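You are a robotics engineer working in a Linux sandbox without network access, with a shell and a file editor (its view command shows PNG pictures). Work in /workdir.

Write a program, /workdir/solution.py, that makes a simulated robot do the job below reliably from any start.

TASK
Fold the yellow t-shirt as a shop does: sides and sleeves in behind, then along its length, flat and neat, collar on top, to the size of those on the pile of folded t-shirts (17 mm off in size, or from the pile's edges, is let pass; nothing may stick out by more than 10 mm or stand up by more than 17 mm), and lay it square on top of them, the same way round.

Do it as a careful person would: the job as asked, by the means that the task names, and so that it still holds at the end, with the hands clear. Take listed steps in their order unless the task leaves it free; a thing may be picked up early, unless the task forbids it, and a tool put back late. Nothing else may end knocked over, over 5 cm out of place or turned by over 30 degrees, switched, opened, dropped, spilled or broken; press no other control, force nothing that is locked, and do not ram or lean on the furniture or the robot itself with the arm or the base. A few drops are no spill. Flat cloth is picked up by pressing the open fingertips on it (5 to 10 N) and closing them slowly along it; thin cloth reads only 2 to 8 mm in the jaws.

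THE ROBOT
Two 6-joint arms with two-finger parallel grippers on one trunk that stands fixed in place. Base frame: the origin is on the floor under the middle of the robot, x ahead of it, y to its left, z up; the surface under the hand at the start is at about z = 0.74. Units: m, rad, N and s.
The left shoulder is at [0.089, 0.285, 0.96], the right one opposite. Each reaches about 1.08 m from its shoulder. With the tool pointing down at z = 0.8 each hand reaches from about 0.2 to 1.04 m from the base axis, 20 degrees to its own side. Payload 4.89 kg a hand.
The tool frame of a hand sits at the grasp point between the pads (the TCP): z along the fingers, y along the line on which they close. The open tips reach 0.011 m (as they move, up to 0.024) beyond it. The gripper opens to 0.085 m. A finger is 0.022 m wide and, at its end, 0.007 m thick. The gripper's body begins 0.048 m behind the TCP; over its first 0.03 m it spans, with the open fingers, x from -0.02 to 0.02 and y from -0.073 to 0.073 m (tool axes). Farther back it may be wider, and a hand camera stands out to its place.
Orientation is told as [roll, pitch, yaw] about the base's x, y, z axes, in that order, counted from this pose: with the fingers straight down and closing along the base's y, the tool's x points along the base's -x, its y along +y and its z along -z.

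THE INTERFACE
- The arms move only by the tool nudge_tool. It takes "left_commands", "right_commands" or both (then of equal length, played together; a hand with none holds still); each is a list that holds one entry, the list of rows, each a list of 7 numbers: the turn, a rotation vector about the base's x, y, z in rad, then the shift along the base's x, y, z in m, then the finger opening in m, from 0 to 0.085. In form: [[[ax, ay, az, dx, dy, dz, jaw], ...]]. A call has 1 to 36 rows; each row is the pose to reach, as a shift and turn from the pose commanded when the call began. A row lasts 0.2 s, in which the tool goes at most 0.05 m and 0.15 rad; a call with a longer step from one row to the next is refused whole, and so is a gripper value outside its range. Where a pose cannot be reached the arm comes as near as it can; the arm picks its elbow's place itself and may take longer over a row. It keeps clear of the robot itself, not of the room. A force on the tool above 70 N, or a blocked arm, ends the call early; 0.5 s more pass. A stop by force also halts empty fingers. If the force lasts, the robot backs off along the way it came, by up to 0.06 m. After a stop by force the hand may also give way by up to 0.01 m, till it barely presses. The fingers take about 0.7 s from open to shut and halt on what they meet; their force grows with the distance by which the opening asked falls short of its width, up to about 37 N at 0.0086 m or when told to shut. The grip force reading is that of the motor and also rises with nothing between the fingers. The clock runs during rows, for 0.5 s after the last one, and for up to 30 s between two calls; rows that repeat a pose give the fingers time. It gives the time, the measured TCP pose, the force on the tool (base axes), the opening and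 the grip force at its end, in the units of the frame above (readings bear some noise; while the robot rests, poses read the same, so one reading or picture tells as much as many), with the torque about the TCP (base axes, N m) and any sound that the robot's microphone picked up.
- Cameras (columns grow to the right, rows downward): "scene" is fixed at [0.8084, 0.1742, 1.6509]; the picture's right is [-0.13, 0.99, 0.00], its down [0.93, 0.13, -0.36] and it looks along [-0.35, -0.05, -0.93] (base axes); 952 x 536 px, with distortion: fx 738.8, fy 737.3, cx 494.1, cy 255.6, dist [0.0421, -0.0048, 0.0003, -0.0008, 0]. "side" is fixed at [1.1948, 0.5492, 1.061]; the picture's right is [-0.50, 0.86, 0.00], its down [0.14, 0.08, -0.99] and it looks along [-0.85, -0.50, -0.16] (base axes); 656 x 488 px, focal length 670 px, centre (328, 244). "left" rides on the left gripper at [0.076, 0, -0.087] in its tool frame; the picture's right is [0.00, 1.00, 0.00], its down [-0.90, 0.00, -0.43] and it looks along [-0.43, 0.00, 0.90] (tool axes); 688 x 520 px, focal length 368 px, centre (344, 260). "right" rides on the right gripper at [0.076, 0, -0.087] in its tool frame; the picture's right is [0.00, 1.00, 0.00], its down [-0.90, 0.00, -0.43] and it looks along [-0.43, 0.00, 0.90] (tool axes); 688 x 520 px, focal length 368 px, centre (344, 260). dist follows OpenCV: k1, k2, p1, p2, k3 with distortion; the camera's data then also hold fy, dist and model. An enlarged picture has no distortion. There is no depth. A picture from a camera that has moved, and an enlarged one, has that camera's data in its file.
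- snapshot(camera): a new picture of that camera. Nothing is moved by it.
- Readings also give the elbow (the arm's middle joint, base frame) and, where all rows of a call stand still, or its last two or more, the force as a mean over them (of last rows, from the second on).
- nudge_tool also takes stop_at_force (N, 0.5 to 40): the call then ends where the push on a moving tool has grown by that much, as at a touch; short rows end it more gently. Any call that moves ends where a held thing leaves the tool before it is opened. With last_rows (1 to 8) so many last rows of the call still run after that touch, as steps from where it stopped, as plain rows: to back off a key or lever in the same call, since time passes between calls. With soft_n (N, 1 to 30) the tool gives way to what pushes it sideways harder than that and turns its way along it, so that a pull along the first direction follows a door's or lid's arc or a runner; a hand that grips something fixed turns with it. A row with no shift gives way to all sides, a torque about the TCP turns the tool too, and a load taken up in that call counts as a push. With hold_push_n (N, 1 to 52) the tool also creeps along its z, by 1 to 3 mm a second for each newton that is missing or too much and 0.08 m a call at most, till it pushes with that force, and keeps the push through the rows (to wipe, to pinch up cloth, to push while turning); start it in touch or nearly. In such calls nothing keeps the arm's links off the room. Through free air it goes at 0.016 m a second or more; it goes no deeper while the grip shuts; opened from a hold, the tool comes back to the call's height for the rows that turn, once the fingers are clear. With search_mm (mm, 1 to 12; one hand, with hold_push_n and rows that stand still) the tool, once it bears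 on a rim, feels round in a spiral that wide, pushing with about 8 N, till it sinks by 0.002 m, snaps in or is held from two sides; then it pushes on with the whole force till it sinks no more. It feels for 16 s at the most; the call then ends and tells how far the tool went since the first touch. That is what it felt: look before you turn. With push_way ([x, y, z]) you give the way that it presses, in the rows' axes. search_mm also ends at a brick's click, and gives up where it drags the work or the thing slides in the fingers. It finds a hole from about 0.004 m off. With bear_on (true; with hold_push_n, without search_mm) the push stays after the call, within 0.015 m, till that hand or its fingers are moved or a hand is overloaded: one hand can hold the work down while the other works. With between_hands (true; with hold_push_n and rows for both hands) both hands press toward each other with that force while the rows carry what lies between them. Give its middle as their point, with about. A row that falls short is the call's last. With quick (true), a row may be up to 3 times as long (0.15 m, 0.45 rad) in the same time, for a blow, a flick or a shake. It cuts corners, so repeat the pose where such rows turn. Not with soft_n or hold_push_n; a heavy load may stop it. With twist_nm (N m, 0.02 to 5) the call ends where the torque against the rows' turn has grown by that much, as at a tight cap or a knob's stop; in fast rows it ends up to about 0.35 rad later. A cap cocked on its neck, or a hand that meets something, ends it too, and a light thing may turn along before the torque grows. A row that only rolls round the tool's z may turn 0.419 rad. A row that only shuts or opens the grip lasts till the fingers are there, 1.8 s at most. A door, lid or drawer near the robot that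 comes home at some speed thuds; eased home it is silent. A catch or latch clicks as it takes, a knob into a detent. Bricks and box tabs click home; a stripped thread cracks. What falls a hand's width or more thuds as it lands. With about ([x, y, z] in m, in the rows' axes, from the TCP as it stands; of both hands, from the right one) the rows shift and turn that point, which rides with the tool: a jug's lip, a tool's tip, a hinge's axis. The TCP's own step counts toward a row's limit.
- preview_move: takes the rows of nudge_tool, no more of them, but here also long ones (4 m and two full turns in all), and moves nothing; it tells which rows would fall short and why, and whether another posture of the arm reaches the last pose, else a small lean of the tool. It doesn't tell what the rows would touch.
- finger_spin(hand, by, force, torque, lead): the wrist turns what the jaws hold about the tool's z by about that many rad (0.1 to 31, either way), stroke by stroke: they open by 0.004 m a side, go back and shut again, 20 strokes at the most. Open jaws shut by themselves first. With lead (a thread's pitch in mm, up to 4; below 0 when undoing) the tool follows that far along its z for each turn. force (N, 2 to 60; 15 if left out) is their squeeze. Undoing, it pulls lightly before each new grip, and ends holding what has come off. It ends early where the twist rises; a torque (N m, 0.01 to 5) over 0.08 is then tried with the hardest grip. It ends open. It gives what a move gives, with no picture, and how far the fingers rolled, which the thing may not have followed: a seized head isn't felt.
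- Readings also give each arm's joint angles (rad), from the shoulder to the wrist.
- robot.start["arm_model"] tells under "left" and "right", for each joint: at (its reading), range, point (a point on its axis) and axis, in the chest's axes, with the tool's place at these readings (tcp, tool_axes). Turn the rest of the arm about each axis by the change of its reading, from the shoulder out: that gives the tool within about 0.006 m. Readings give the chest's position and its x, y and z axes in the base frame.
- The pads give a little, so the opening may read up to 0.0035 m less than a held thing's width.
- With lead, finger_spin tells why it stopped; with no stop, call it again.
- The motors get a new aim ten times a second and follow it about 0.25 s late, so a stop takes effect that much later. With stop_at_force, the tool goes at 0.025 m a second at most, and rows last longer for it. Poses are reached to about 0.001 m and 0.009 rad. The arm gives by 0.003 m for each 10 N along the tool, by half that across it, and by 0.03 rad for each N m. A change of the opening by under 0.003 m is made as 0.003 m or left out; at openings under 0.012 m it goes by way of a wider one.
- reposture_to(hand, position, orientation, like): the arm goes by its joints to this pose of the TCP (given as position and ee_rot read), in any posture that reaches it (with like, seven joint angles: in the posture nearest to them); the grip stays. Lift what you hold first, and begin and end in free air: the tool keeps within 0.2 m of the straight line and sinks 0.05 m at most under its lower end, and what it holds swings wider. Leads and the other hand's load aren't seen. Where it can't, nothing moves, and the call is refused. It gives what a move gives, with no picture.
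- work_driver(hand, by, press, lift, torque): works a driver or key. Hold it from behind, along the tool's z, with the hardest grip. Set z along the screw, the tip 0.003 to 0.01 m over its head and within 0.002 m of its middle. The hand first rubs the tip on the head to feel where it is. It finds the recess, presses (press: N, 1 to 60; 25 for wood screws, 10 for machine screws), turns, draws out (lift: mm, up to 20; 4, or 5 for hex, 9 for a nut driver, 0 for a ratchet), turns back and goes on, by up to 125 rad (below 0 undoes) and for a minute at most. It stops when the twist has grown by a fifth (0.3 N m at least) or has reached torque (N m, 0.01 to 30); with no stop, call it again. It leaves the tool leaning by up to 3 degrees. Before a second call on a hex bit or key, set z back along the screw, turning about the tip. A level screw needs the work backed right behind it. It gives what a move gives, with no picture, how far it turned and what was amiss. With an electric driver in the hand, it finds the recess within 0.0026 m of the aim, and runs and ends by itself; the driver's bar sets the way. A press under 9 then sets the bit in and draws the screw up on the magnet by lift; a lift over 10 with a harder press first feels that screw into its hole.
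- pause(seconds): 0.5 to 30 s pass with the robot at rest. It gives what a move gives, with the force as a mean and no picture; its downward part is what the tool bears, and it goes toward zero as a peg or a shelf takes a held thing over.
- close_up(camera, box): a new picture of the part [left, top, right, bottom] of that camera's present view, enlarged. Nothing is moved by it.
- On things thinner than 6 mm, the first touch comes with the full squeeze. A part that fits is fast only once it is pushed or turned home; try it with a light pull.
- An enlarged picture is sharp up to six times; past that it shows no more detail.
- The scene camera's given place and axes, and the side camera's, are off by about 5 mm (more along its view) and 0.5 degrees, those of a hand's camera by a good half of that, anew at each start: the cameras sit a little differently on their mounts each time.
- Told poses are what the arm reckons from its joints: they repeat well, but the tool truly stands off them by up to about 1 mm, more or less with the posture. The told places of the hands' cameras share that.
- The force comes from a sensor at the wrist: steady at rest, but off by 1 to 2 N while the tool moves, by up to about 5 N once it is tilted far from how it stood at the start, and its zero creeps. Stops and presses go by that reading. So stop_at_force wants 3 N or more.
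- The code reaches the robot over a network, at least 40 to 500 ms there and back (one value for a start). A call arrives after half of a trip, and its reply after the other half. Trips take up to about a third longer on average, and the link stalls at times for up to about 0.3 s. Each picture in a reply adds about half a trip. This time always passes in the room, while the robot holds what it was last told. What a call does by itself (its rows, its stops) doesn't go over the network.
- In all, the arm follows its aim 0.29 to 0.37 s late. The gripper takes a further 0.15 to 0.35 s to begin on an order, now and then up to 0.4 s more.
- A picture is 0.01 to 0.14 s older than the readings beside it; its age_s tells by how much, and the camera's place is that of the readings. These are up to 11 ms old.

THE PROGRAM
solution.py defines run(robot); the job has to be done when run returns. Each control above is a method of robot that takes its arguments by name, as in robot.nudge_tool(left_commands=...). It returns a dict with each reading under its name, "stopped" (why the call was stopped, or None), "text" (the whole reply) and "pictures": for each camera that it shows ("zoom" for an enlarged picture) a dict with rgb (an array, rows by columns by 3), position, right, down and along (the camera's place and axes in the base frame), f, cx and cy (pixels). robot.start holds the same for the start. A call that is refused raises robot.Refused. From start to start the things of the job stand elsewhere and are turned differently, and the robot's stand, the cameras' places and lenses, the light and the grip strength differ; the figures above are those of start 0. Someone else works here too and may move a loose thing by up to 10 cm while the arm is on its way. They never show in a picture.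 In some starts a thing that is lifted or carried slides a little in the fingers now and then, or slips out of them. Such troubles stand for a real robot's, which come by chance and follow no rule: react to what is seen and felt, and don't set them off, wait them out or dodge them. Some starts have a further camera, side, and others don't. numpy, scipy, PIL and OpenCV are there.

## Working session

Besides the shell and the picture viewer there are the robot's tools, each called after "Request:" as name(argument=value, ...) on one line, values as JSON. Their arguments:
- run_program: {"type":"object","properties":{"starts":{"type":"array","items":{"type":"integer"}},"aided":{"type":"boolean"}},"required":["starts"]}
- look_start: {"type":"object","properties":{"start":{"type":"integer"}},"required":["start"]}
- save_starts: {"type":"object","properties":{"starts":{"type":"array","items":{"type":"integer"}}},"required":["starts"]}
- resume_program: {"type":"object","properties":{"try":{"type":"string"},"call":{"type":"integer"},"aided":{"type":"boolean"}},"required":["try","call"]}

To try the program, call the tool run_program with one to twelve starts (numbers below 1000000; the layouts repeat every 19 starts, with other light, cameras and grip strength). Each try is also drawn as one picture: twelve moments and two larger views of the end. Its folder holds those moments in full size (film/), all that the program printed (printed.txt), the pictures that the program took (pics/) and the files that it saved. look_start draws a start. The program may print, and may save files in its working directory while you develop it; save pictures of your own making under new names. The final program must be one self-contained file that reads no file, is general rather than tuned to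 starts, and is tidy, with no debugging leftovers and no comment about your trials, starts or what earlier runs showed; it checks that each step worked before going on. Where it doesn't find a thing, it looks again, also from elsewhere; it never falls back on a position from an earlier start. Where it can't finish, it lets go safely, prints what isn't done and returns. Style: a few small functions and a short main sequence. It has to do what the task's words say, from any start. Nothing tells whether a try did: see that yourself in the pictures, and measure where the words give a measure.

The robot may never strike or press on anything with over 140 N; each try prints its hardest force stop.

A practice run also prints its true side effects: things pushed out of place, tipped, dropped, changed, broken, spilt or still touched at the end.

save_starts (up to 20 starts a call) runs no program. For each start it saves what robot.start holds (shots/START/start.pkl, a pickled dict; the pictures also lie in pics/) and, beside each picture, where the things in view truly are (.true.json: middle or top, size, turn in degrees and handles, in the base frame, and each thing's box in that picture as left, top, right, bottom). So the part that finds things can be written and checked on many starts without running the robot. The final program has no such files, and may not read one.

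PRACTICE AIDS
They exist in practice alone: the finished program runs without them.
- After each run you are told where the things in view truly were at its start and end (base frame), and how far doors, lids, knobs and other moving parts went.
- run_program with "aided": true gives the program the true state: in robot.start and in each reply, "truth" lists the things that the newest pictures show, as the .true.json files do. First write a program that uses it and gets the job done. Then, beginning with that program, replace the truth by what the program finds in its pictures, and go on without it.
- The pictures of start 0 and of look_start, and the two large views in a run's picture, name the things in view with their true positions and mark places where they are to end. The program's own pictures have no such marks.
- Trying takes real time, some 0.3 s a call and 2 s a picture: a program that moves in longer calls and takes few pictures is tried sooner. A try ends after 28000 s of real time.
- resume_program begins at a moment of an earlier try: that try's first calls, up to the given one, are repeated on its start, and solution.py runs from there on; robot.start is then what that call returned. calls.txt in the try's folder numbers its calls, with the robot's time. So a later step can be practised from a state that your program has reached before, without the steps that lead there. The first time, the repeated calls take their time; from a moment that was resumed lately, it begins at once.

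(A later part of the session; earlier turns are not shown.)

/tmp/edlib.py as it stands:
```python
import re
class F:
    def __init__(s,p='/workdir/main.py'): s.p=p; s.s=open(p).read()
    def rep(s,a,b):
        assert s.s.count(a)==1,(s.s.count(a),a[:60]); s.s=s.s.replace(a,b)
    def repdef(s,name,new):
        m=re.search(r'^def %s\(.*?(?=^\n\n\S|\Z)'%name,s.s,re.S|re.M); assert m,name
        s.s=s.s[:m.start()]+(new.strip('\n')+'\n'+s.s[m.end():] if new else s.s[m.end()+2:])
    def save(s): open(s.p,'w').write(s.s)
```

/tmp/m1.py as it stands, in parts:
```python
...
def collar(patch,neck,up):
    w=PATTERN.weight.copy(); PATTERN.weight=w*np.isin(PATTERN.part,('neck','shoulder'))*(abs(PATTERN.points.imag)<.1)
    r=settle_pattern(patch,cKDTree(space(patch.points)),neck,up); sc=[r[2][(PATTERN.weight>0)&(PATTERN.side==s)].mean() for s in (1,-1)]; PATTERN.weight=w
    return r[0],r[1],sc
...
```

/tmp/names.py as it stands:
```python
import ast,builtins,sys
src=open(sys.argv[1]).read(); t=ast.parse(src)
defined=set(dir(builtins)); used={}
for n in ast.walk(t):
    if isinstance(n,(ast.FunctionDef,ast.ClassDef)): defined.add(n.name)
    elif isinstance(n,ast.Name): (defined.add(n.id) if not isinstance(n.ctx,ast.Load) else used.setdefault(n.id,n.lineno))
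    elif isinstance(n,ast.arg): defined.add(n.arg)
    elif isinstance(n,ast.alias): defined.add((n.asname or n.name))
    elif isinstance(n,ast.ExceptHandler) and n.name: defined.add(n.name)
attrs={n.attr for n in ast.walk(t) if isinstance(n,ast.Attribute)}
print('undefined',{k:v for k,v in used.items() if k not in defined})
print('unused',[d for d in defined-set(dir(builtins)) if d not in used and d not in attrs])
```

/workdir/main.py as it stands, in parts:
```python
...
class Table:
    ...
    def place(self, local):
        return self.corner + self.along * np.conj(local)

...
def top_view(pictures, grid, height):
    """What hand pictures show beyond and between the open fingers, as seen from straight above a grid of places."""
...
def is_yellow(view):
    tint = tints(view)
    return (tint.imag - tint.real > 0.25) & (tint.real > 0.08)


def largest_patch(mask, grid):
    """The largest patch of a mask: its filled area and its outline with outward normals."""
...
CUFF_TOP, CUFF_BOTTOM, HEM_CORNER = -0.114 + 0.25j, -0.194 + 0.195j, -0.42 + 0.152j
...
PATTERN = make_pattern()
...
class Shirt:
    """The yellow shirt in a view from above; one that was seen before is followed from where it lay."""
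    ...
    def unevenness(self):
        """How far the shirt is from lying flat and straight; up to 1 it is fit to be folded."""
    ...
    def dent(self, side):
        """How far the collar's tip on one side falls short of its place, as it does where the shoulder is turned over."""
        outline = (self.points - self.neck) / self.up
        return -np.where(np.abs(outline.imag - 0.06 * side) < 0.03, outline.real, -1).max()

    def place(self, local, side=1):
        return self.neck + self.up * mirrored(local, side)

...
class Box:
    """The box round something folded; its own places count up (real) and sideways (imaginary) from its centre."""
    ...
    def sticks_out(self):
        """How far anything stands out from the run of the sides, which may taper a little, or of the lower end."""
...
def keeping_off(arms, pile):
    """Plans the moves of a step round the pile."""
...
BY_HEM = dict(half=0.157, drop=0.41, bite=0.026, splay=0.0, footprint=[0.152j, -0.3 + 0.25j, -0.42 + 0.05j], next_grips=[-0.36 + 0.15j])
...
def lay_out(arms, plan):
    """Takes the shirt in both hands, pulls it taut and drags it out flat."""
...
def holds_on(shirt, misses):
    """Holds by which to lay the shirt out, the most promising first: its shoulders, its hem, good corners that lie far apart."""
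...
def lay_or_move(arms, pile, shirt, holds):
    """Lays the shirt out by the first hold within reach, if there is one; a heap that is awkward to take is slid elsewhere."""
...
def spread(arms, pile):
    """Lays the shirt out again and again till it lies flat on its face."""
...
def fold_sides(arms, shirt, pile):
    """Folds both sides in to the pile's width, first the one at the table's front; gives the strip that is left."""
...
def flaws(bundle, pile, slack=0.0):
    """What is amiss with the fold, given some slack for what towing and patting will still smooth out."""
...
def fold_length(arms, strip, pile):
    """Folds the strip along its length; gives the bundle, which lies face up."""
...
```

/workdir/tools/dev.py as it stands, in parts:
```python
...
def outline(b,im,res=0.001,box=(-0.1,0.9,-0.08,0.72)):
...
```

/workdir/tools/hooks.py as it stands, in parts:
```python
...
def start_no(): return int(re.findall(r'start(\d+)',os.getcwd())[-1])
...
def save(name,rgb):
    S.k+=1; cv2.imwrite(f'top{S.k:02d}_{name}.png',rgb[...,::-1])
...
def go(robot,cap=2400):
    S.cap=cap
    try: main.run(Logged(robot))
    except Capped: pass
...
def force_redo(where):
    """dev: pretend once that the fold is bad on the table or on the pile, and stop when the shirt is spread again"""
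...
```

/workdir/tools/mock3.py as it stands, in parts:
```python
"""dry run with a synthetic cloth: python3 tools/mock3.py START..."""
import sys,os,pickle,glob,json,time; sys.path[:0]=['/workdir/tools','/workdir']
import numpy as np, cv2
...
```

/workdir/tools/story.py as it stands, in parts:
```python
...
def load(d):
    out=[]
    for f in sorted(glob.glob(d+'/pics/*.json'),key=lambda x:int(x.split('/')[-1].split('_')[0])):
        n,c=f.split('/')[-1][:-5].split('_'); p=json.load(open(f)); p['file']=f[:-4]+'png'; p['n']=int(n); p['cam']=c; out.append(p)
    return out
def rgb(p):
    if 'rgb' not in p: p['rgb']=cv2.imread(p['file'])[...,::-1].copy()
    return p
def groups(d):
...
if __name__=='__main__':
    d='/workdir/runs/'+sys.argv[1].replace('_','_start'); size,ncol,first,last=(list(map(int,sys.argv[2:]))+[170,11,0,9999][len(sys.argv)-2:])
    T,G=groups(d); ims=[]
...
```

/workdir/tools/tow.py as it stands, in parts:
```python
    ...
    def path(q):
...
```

View /workdir/viz/a.jpg

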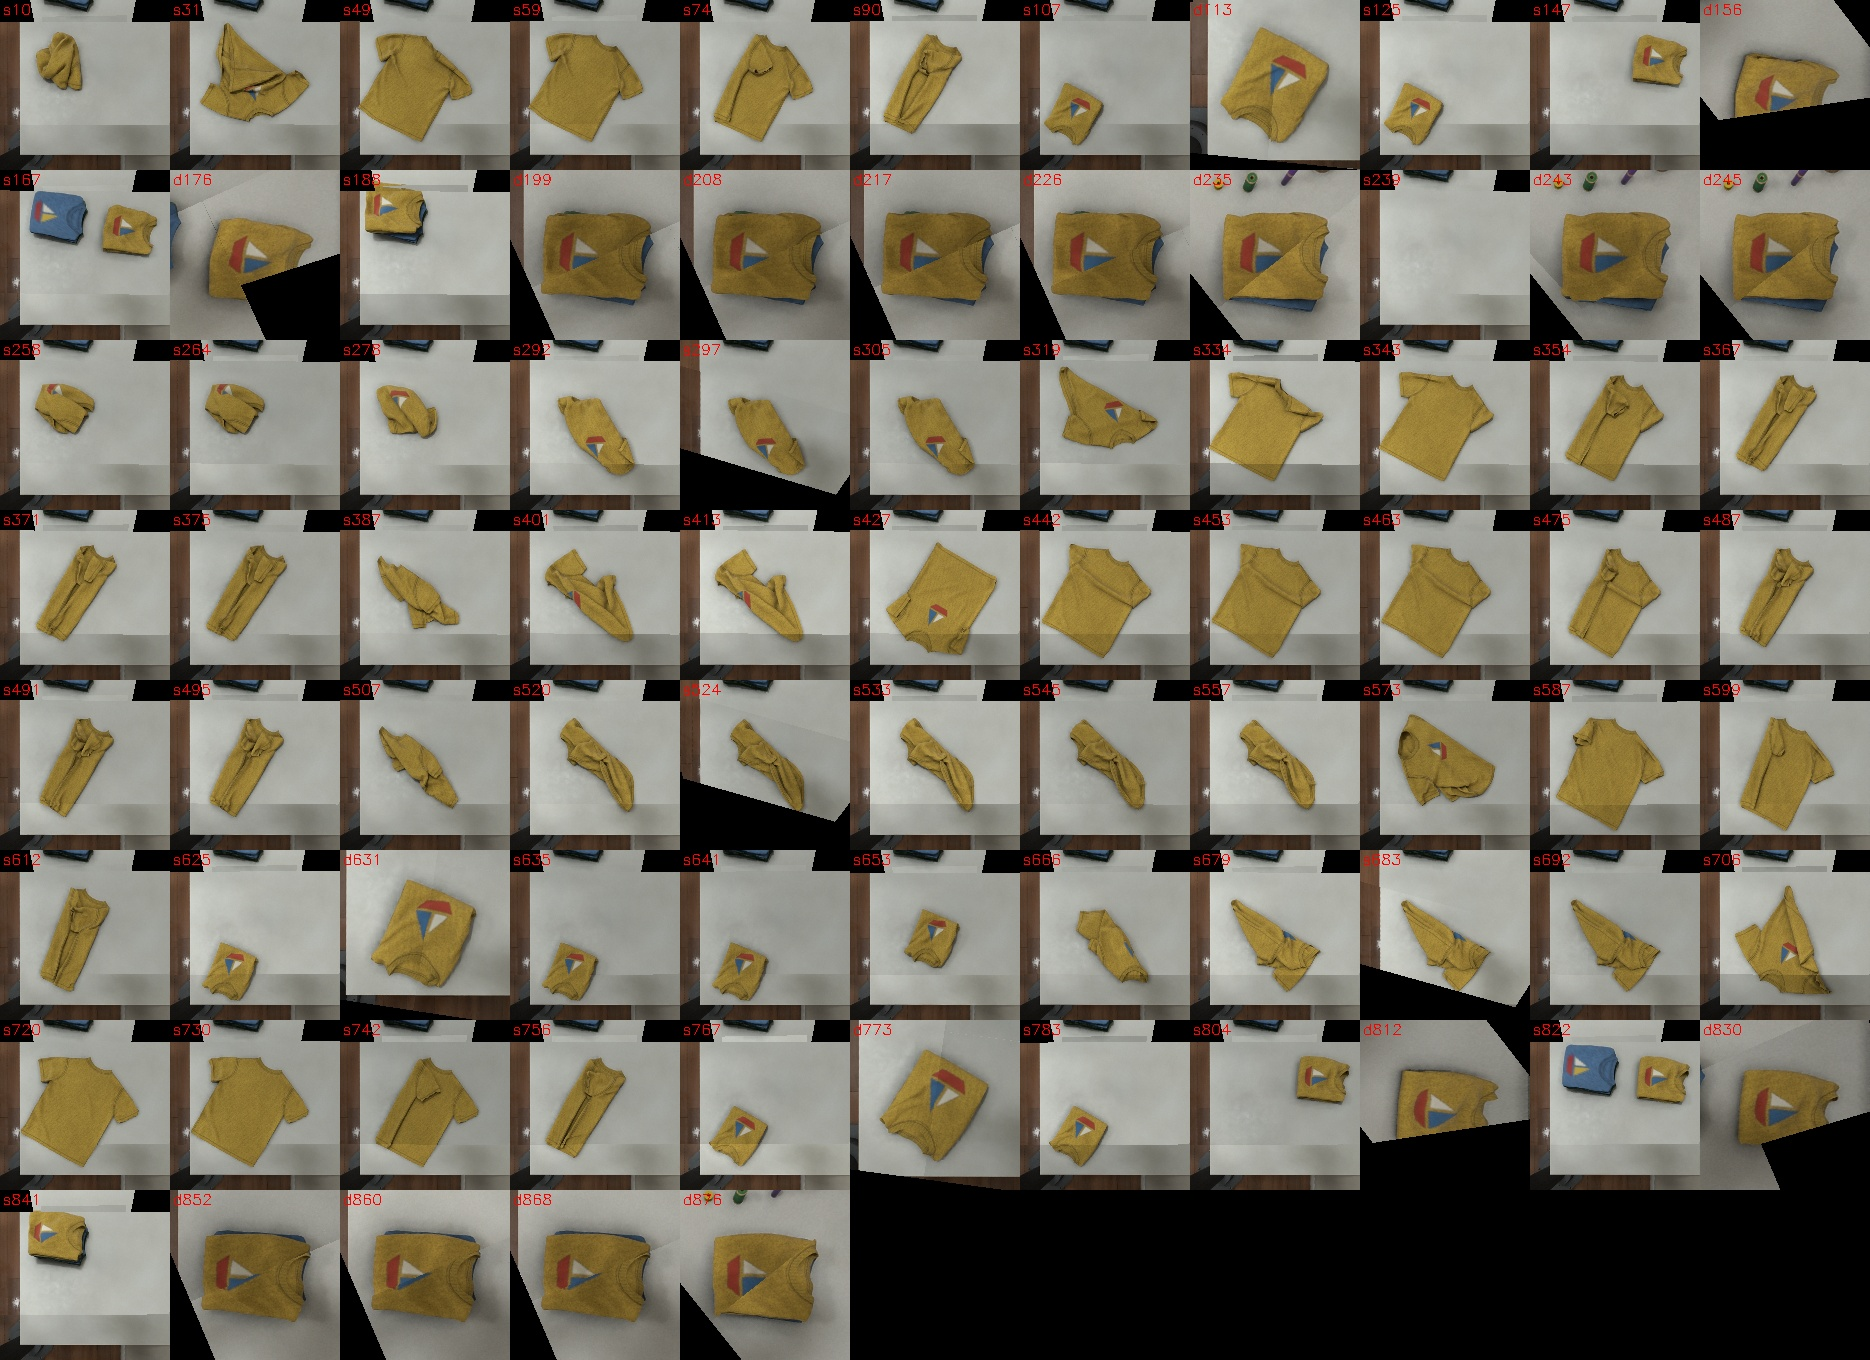

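```bash
cd /workdir; cat > /tmp/num.py <<'E'
import sys; sys.path[:0]=['/workdir','/workdir/tools']
from story import *
for st in sys.argv[1:]:
    T,G=groups('/workdir/runs/'+st.replace('_','_start')); g=T.place(np.add.outer(np.arange(.75,-.1,-.001),1j*np.arange(-.08,.66,.001)))
    for k,a,b in G:
        if k!='s': continue
        gs=g[::4,::4]; p=largest_patch(is_yellow(top_view([rgb(a),rgb(b)],gs,.003)),gs)
        if not p or p.area<.055: continue
        v=top_view([a,b],g,.003); p=largest_patch(is_yellow(v),g)
        if p.area>.12:
            s=Shirt(v,g,p)
            if not s.face_up: print(st[4:],a['n'],'area %.3f match %.0f un %.2f'%(p.area,s.match,s.unevenness()),'cuffs',[round(1000*float((sd*((s.points-s.neck)/s.up).imag).max())) for sd in (1,-1)],'met',[round(float(s.met[(PATTERN.part=='cuff')&(PATTERN.side==sd)].mean()),1) for sd in (1,-1)])
        elif p.area<.082:
            B=Box(p,p.axis); o=B.outline
            if B.length>.39 and B.width<.21 and B.sticks_out()<.02: print(st[4:],a['n'],'  strip',[round(1000*np.ptp(o.imag[abs(o.real-x)<.004])) for x in (.16,.1,0,-.1,-.17)])
E
(python3 /tmp/num.py 055_212 055_213 055_214 > /tmp/n1.txt & python3 /tmp/num.py 055_215 055_216 055_217 > /tmp/n2.txt; wait); cat /tmp/n1.txt /tmp/n2.txt; python3 tools/story.py 055_217 150 12
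```

```text
212 49 area 0.137 match 239 un 1.82 cuffs [236, 244] met [0.3, 0.8]
212 59 area 0.142 match 315 un 0.29 cuffs [237, 243] met [0.5, 0.8]
212 90   strip [186, 179, 184, 171, 159]
212 334 area 0.129 match 174 un 2.52 cuffs [253, 193] met [0.9, 0.0]
212 343 area 0.139 match 242 un 0.69 cuffs [252, 196] met [0.9, 0.0]
212 367   strip [178, 168, 163, 155, 146]
212 371   strip [178, 168, 163, 155, 146]
212 375   strip [178, 168, 162, 155, 146]
212 442 area 0.133 match 231 un 0.72 cuffs [210, 198] met [0.0, 0.0]
212 453 area 0.133 match 228 un 0.72 cuffs [210, 195] met [0.0, 0.0]
212 463 area 0.133 match 225 un 0.71 cuffs [207, 195] met [0.0, 0.0]
212 487   strip [182, 166, 162, 155, 144]
212 491   strip [181, 166, 162, 155, 144]
212 495   strip [182, 166, 162, 155, 144]
212 587 area 0.134 match 223 un 0.81 cuffs [187, 244] met [0.0, 0.8]
212 612   strip [186, 172, 171, 166, 158]
212 720 area 0.146 match 316 un 0.61 cuffs [246, 247] met [0.9, 0.9]
212 730 area 0.146 match 309 un 0.63 cuffs [244, 247] met [0.6, 0.9]
212 756   strip [178, 173, 171, 160, 157]
213 48 area 0.139 match 271 un 0.79 cuffs [235, 247] met [0.2, 0.8]
213 78   strip [189, 190, 196, 184, 169]
214 50 area 0.135 match 269 un 0.51 cuffs [232, 234] met [0.2, 0.2]
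214 79   strip [181, 184, 185, 183, 188]
214 91   strip [148, 163, 178, 184, 186]
215 68 area 0.142 match 296 un 0.42 cuffs [249, 226] met [0.9, 0.1]
215 99   strip [192, 177, 181, 172, 164]
216 49 area 0.137 match 263 un 0.65 cuffs [230, 244] met [0.0, 0.9]
217 50 area 0.136 match 238 un 0.73 cuffs [238, 237] met [0.1, 0.7]
217 83   strip [201, 198, 190, 190, 190]
217 96   strip [201, 199, 187, 155, 139]
217 567 area 0.137 match 255 un 0.53 cuffs [242, 236] met [0.6, 0.0]
```

View /workdir/viz/a.jpg

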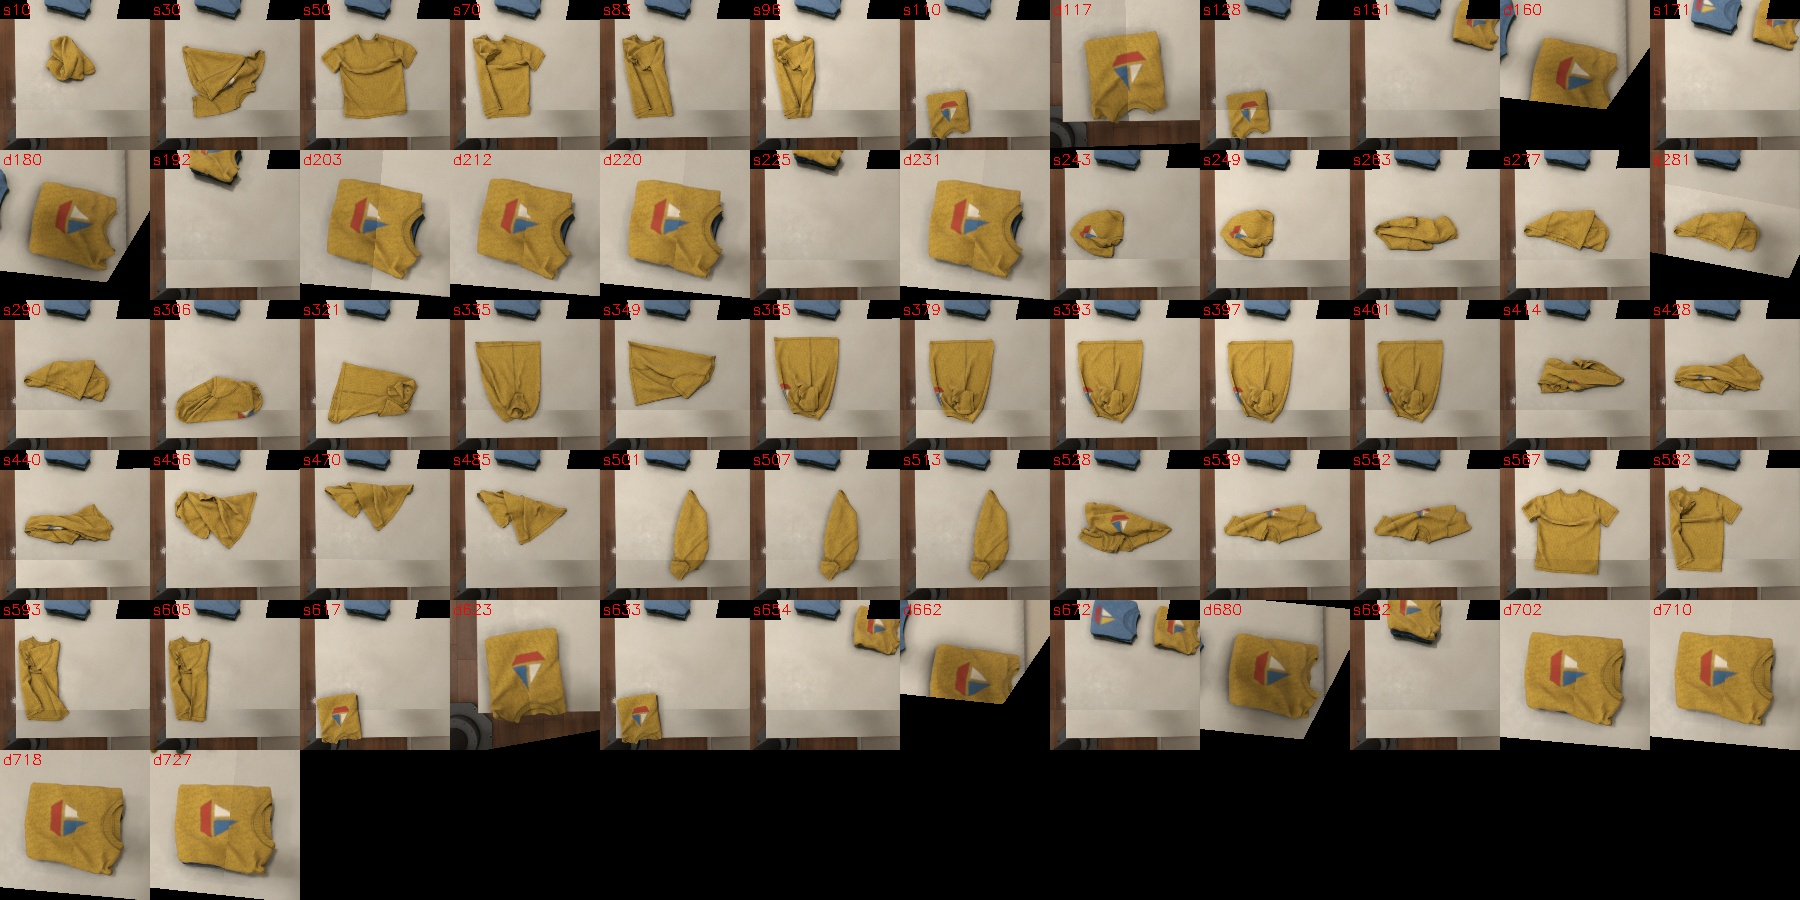

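```bash
cd /workdir; cat > /tmp/ed5.py <<'E'
import sys,re; sys.path.insert(0,'/tmp')
from edlib import F
f=F()
f.rep("from contextlib import contextmanager, suppress\n","from contextlib import contextmanager, suppress\nfrom copy import copy\n")
f.rep('''        return max((1 - self.collar.match) / 0.6, self.dent(1) / 0.018, self.dent(-1) / 0.018, (0.14 - self.patch.area) / 0.01, (0.3 - abs(hem)) / 0.045,
''','''        shorter_sleeve = min(outline.imag.max(), -outline.imag.min())
        return max((1 - self.collar.match) / 0.6, self.dent(1) / 0.018, self.dent(-1) / 0.018, (0.14 - self.patch.area) / 0.01,
                   (0.3 - abs(hem)) / 0.045, (CUFF_TOP.imag - shorter_sleeve) / 0.036,
''')
f.rep('''    """Lays the shirt out by the first hold within reach, if there is one; a heap that is awkward to take is slid elsewhere."""''',
      '''    """Lays the shirt out by the first hold within reach and gives that; a heap that is awkward to take is slid elsewhere."""''')
f.rep('''turn))
            return True
        if plan:
            lay_out(arms, plan)
            return True
    return False
''','''turn))
        elif plan:
            lay_out(arms, plan)
        else:
            continue
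        return hold
    return None
''')
f.rep('''    stuck = misses = blind = 0
''','''    stuck, misses, blind, used = 0, 0, 0, None
''')
f.rep('''            stuck += 1
            if blind > 5 or stuck > 4 or not lay_or_move(arms, pile, shirt, holds_on(shirt, misses)[stuck // 3:]):
                break
            stuck = 0
''','''            stuck += 1
            holds = [(edges, hold) for edges, hold in holds_on(shirt, misses) if not hold is used is BY_HEM]
            used = blind < 5 and stuck < 5 and lay_or_move(arms, pile, shirt, holds[stuck // 3:])
            if not used:
                break
            stuck = 0
''')
f.repdef('make_bundle','''
def make_bundle(arms, pile, extra):
    """Spreads the shirt out and folds it, aiming at the pile's size plus an extra length (real) and width (imaginary)."""
    sample = copy(pile)
    sample.length, sample.width = pile.length + extra.real, pile.width + extra.imag
    with keeping_off(arms, pile):
        return fold_length(arms, fold_sides(arms, spread(arms, pile), sample), sample)
''')
f.rep('''    """Folds the shirt and stacks it, anew if that does not come out well."""
    pile = place = None
''','''    """Folds the shirt and stacks it; if that does not come out well it begins anew, making up for a miss in size."""
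    pile, place, extra = None, None, 0j
''')
f.rep('''            amiss = flaws(make_bundle(arms, pile), pile, 0.006)
''','''            bundle = make_bundle(arms, pile, extra)
            amiss = flaws(bundle, pile, 0.006)
            extra += 0.4 * complex(pile.length - bundle.length, pile.width - bundle.width)
''')
f.rep("if not hold is used is BY_HEM]","if hold is not BY_HEM or used is not BY_HEM]")
f.save()
E
python3 /tmp/ed5.py; python3 /tmp/names.py main.py; cat > solution.py <<'E'
import sys; sys.path.insert(0,'/workdir/tools')
from hooks import *
def run(robot):
    if start_no()==10: force_redo('table')
    go(robot,cap=2700)
E
(python3 tools/mock3.py 10 > /tmp/m1.txt 2>&1 & python3 /tmp/num.py 055_213 055_214 055_215 055_216 055_217 | grep -v strip; wait); grep "SHIRT\|PRINT\|AGAIN" /tmp/runs/999_start10/log.txt | cut -c4-80; grep -A12 Traceback /tmp/m1.txt; cp main.py solution.py; cp main.py tools/main_v56.py
cat > tools/ends.py <<'E'
import sys; sys.path[:0]=['/workdir','/workdir/tools']
from story import *
ims=[]
for st in sys.argv[1:]:
    d='/workdir/runs/'+st.replace('_','_start'); T,G=groups(d); k,a,b=[x for x in G if x[0]=='d'][-1]
    g=T.place(np.add.outer(np.arange(1,-.1,-.003),1j*np.arange(-.1,.7,.003))); p=largest_patch(is_yellow(top_view([rgb(a),rgb(b)],g,.058)),g)
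    g=p.centre+T.along*np.add.outer(np.linspace(.17,-.17,340),-1j*np.linspace(-.17,.17,340)); im=top_view([a,b],g,.058)[...,::-1].copy(); cv2.putText(im,st,(2,18),0,.6,(0,0,255),2); ims.append(im)
cv2.imwrite('/workdir/viz/a.jpg',np.hstack(ims))
E
python3 tools/ends.py 055_213 055_214 055_215 055_216 055_217
```

```text
undefined {}
unused ['_']
213 48 area 0.139 match 271 un 0.79 cuffs [235, 247] met [0.2, 0.8]
214 50 area 0.135 match 269 un 0.51 cuffs [232, 234] met [0.2, 0.2]
215 68 area 0.142 match 296 un 0.64 cuffs [249, 226] met [0.9, 0.1]
216 49 area 0.137 match 263 un 0.65 cuffs [230, 244] met [0.0, 0.9]
217 50 area 0.136 match 238 un 0.73 cuffs [238, 237] met [0.1, 0.7]
217 567 area 0.137 match 255 un 0.53 cuffs [242, 236] met [0.6, 0.0]
SHIRT area 0.035 up False score 97 uneven 13.77 collar 0.56 at (0.346+0.161j)
SHIRT area 0.035 up False score 97 uneven 13.77 collar 0.56 at (0.346+0.161j)
SHIRT area 0.111 up True score 329 uneven 5.99 collar 0.96 at (0.329+0.265j) 
SHIRT area 0.140 up False score 404 uneven 0.49 collar 0.96 at (0.287+0.259j)
SHIRT area 0.105 up False score 271 uneven 3.86 collar 0.93 at (0.287+0.259j)
SHIRT area 0.069 up False score 140 uneven 7.07 collar 0.93 at (0.29+0.26j) d
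PRINT Setback: the folded t-shirt forced
SHIRT area 0.042 up True score 120 uneven 13.77 collar 0.93 at (0.283+0.281j)
SHIRT area 0.111 up True score 331 uneven 6.05 collar 0.96 at (0.327+0.271j) 
SHIRT area 0.140 up False score 404 uneven 0.49 collar 0.96 at (0.287+0.259j)
SPREAD AGAIN
```

View /workdir/viz/a.jpg

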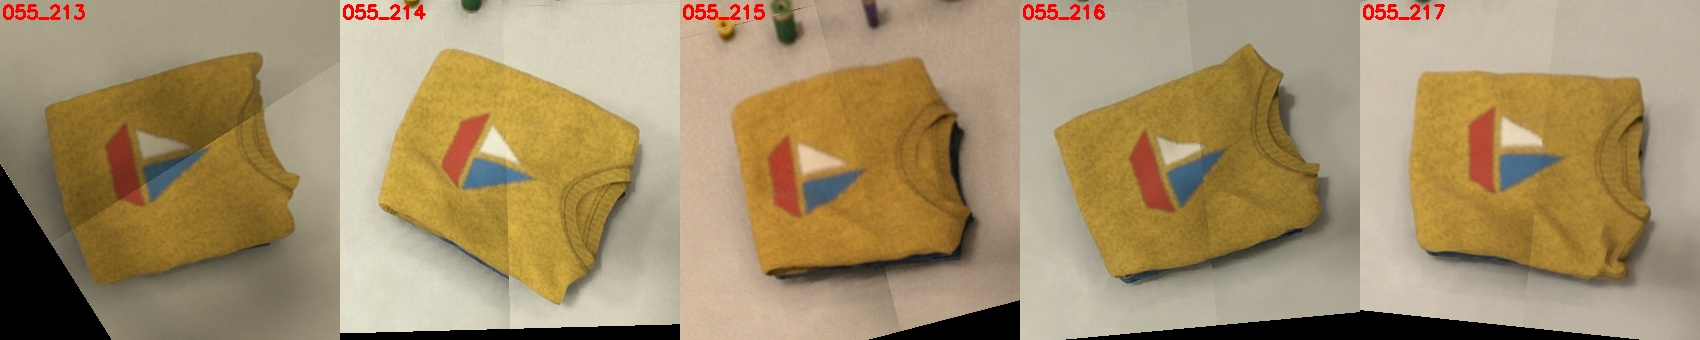

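```bash
cd /workdir && cmp solution.py tools/main_v56.py; wc -l solution.py; ls; nproc; uptime
```

```text
1657 solution.py
__pycache__
main.py
pics
runs
shots
solution.py
start0
tools
viz
2
 23:35:18 up 22:01,  0 users,  load average: 0.78, 0.33, 0.17
```

Request:
run_program(starts=[218,219])

```text
start 218: the program ran to its end; ended at 1060 s after 571 calls; force stops 0; side effects: none; picture: runs/056_start218/film.png
truly, at the start (base frame, m): yellow t-shirt middle [0.603, -0.528, 0.766], its own corners (two of the hem, then the upper outer ends) [[0.591, -0.543, 0.741], [0.657, -0.53, 0.741], [0.698, -0.522, 0.745], [0.512, -0.566, 0.741]], the middle of its top edge [0.712, -0.567, 0.741], 24% lying open
truly, at the end (base frame, m): yellow t-shirt middle [0.924, -0.444, 0.794], its own corners (two of the hem, then the upper outer ends) [[0.996, -0.489, 0.79], [0.937, -0.512, 0.791], [0.995, -0.481, 0.805], [0.941, -0.414, 0.786]], the middle of its top edge [0.959, -0.564, 0.782], 30% lying open
The t-shirt measures 222 x 193 mm and lies within 13 mm of the edges of the pile, which measures 230 x 188 mm.
Setback: the t-shirt on the pile is not of the pile's size and has a part that sticks out
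The t-shirt measures 239 x 182 mm and lies within 9 mm of the edges of the pile, which measures 230 x 188 mm.

start 219: the program ran to its end; ended at 381 s after 210 calls; force stops 0; side effects: none; picture: runs/056_start219/film.png
truly, at the start (base frame, m): yellow t-shirt middle [0.639, 0.127, 0.766], its own corners (two of the hem, then the upper outer ends) [[0.65, 0.111, 0.741], [0.654, 0.178, 0.741], [0.656, 0.22, 0.745], [0.653, 0.029, 0.741]], the middle of its top edge [0.703, 0.222, 0.741], 24% lying open
truly, at the end (base frame, m): yellow t-shirt middle [0.908, 0.246, 0.794], its own corners (two of the hem, then the upper outer ends) [[0.981, 0.248, 0.789], [0.953, 0.195, 0.79], [0.963, 0.27, 0.802], [0.941, 0.258, 0.79]], the middle of its top edge [0.993, 0.182, 0.783], 29% lying open
The t-shirt measures 227 x 187 mm and lies within 14 mm of the edges of the pile, which measures 229 x 187 mm.
```

```bash
cd /workdir && python3 tools/ends.py 056_218 056_219; cat runs/056_start218/printed.txt; cat runs/056_start219/printed.txt
```

```text
The t-shirt measures 222 x 193 mm and lies within 13 mm of the edges of the pile, which measures 230 x 188 mm.
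Setback: the t-shirt on the pile is not of the pile's size and has a part that sticks out
The t-shirt measures 239 x 182 mm and lies within 9 mm of the edges of the pile, which measures 230 x 188 mm.
The t-shirt measures 227 x 187 mm and lies within 14 mm of the edges of the pile, which measures 229 x 187 mm.
```

View /workdir/viz/a.jpg

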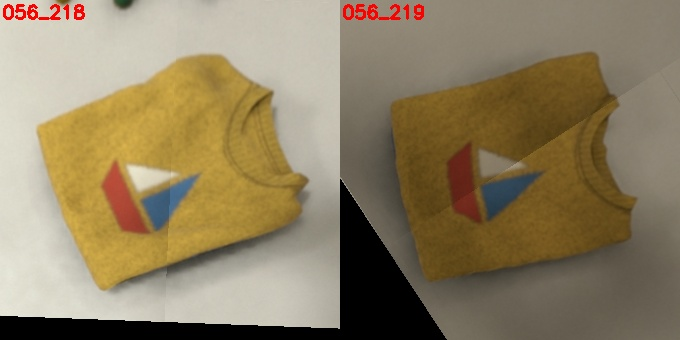

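```bash
cd /workdir; for d in runs/056_start219 runs/056_start218; do echo $d; ls -l --time-style=full-iso $d | awk '{print $7,$9}'; ls -lt --time-style=full-iso $d/pics | sed -n '2p;$p' | awk '{print $7,$9}'; done; for s in 213 214 215 216; do tail -1 runs/055_start$s/calls.txt | cut -c1-80; done; ls tools | grep -v main_v | tr '\n' ' '; tail -75 solution.py; grep -n "robot\.\|getattr" solution.py
```

```text
runs/056_start219
 
00:00:00.000000000 calls.txt
23:54:12.441967825 film
00:00:00.000000000 film.png
23:53:38.378128810 pics
23:53:40.565966480 printed.txt
23:35:49.490835683 solution.py
00:00:00.000000000 000_left.json
00:00:00.000000000 246_left.png
runs/056_start218
 
00:00:00.000000000 calls.txt
00:31:27.522062097 film
00:00:00.000000000 film.png
00:30:22.045798705 pics
00:30:23.938059415 printed.txt
23:35:48.695962234 solution.py
00:00:00.000000000 000_left.json
00:00:00.000000000 623_right.png
176 353.9 s nudge_tool
170 340.4 s nudge_tool
211 367.5 s nudge_tool
216 473.3 s nudge_tool
__pycache__ base.py chain.py dataset.py dev.py ends.py exp.py feas.py fit.py geo.py grid.py hooks.py last.py last.sh layplan.py lg.sh marks.py mk.py mock.py mock2.py mock3.py mont.py osheet.py piles.json piles.py relief.py sheet.py sl.sh story.py sumlog.sh t_fit.py t_len.py table.py tables.pkl times.py tops.py tow.py     let_go(arms, {hand: 0.035 * forward})
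    return -forward


def take_off(arms, pile):
    """Takes the shirt off the pile by its fold, if it lies there, reaching a little deeper after each miss."""
    for level in pile.height + np.array([0.012, 0.009, 0.006, 0.004, 0.002]):
        with recovering(arms):
            if pile.distance(see_bundle(arms).centre):
                return
            bundle = see_stacked(arms, pile)
            pinches = [(hand, [moved(q, rise=level) for q in scooping_rows(hand, bundle.edge_toward(-1), -bundle.up, ahead, 0.026)])
                       for hand, ahead in product(HANDS, (1j * bundle.up, -1j * bundle.up))]
            drag_out(arms, [plan_drag(arms, pinches)])


def end_pinches(patch, outward):
    """Pinches (hand, poses) on the outermost point of a patch."""
    edge = patch.points[dot(patch.points, outward).argmax()]
    return [(hand, [grip, *closing_rows(grip, outward)]) for hand in HANDS for grip in edge_grips(hand, edge, outward, 0.022)]


def shake_out(arms, pile):
    """Undoes folds and tangles: drags the shirt out by its collar end, then by the end that hung lowest."""
    trailing, drags = None, 0
    for attempt in range(6):
        with recovering(arms):
            shirt = see_bundle(arms)
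            if drags > 1 and shirt.patch.area > 0.045:
                return
            if not attempt and is_folded(shirt, pile) and pile.distance(shirt.patch.points).min() > 0.01:
                slide(arms, plan_shift(arms, shirt, arms.table.place(FREE_SPOT), shirt.up))
                shirt = see_bundle(arms)
            ways = trailing * np.exp([0, 0.6j, -0.6j, np.pi * 1j]) if trailing else shirt.up * np.exp([0.3j, -0.3j, 0.9j, -0.9j, np.pi * 1j])
            trailing = drag_out(arms, (plan_drag(arms, end_pinches(shirt.patch, way)) for way in np.roll(ways, drags - attempt)))
            drags += 1


# ---------------------------------------------------------------- the job

def do_job(arms):
    """Folds the shirt and stacks it; if that does not come out well it begins anew, making up for a miss in size."""
    pile, place, extra = None, None, 0j
    for chances_left in range(4, -1, -1):
        with recovering(arms):
            if pile:
                take_off(arms, pile)
                with keeping_off(arms, pile):
                    shake_out(arms, pile)
            pile = see_pile(arms)
            place = place or pile.centre
            bundle = make_bundle(arms, pile, extra)
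            amiss = flaws(bundle, pile, 0.006)
            extra += 0.4 * complex(pile.length - bundle.length, pile.width - bundle.width)
            if amiss and chances_left:
                raise Setback("the folded t-shirt " + " and ".join(amiss))
            pile, amiss = stack(arms, place)
            if not amiss:
                return
            raise (Setback if chances_left > 1 else Unable)("the t-shirt on the pile " + " and ".join(amiss))
    raise Unable("the t-shirt does not come to lie folded on the pile")


def run(robot):
    pictures = [robot.start["pictures"][camera] for camera in ("scene", *HANDS)]
    arms = Arms(robot, Table(pictures))
    if not arms.table.is_clear:
        with recovering(arms):
            arms.table = Table([*pictures, look_back(arms)])
    try:
        do_job(arms)
    except Unable as reason:
        print("Not done:", reason)
    with recovering(arms):
        travel(arms, {})
232:        self.robot, self.table, self.reading = robot, table, robot.start
260:            return "fall short" not in self.robot.preview_move(**self.commands({h: rows[h][some] for h in HANDS}))["text"]
261:        except self.robot.Refused:
278:                self.reading = self.robot.nudge_tool(**self.commands(part), **options)
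279:            except self.robot.Refused as refusal:
304:        return self.robot.snapshot(camera=camera)["pictures"][camera]
698:    """A picture of the table's near end, for which the right hand swings its fingers toward the robot."""
1647:    pictures = [robot.start["pictures"][camera] for camera in ("scene", *HANDS)]
```

```bash
cd /workdir; cmp main.py solution.py && cp solution.py tools/final.py; f=$(ls -d runs/054_*/ | head -1); wc -l $f/solution.py; head -12 $f/solution.py
cat > solution.py <<'EOF'
"""Temporary loader: runs /workdir/main.py unchanged, but ends the try at a limit on the robot's clock."""
import sys
sys.path.insert(0, "/workdir")
import main

LIMIT = 490


class OutOfTime(BaseException):
    pass


class Limited:
    def __init__(self, robot):
        self.robot, self.clock = robot, 0

    def __getattr__(self, name):
        return getattr(self.robot, name)

    def nudge_tool(self, **arguments):
        if self.clock > LIMIT:
            raise OutOfTime
        reading = self.robot.nudge_tool(**arguments)
        self.clock = reading["clock"]
        return reading


def run(robot):
    try:
        main.run(Limited(robot))
    except OutOfTime:
        print("CUT OFF at the time limit: counts as not done")
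EOF
python3 -c "
import solution,pickle,glob
d=pickle.load(open(glob.glob('shots/*/start.pkl')[0],'rb')); print(d['clock'], solution.main.__file__)"; grep -n "finally" main.py
```

```text
4 runs/054_start134//solution.py
import sys; sys.path.insert(0,'/workdir/tools')
from hooks import *
def run(robot):
    go_and_take_off(robot,cap=2700)
0.0 /workdir/main.py
887:    finally:
```

Request:
run_program(starts=[220,221])

```text
start 220: the program ran to its end; ended at 401 s after 220 calls; force stops 0; side effects: none; picture: runs/057_start220/film.png
truly, at the start (base frame, m): yellow t-shirt middle [0.743, -0.036, 0.766], its own corners (two of the hem, then the upper outer ends) [[0.752, -0.053, 0.741], [0.766, 0.013, 0.741], [0.774, 0.054, 0.745], [0.742, -0.135, 0.741]], the middle of its top edge [0.821, 0.049, 0.741], 24% lying open; folded blue t-shirt middle [0.923, 0.245, 0.771], turned -149.0 degrees; folded green t-shirt middle [0.93, 0.238, 0.75], turned -152.0 degrees
truly, at the end (base frame, m): yellow t-shirt middle [0.925, 0.254, 0.794], its own corners (two of the hem, then the upper outer ends) [[0.971, 0.199, 0.791], [0.953, 0.203, 0.79], [1.001, 0.229, 0.801], [0.961, 0.27, 0.791]], the middle of its top edge [0.991, 0.158, 0.782], 28% lying open
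The t-shirt measures 233 x 179 mm and lies within 16 mm of the edges of the pile, which measures 230 x 188 mm.

start 221: the program ran to its end; ended at 437 s after 210 calls; force stops 0; side effects: none; picture: runs/057_start221/film.png
truly, at the start (base frame, m): yellow t-shirt middle [0.781, 0.021, 0.766], its own corners (two of the hem, then the upper outer ends) [[0.784, 0.002, 0.741], [0.815, 0.061, 0.741], [0.835, 0.099, 0.745], [0.753, -0.074, 0.741]], the middle of its top edge [0.878, 0.081, 0.741], 24% lying open
truly, at the end (base frame, m): yellow t-shirt middle [0.934, 0.276, 0.793], its own corners (two of the hem, then the upper outer ends) [[0.983, 0.268, 0.791], [0.971, 0.236, 0.79], [0.996, 0.28, 0.804], [0.982, 0.315, 0.797]], the middle of its top edge [1.031, 0.223, 0.784], 30% lying open
The t-shirt measures 236 x 189 mm and lies within 13 mm of the edges of the pile, which measures 229 x 187 mm.
```

```bash
cd /workdir; cp tools/final.py solution.py; cmp solution.py runs/056_start219/solution.py && echo restored; python3 tools/ends.py 057_220 057_221
```

```text
restored
```

View /workdir/viz/a.jpg

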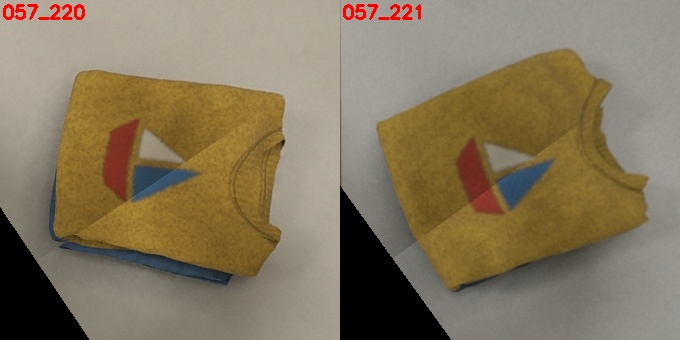

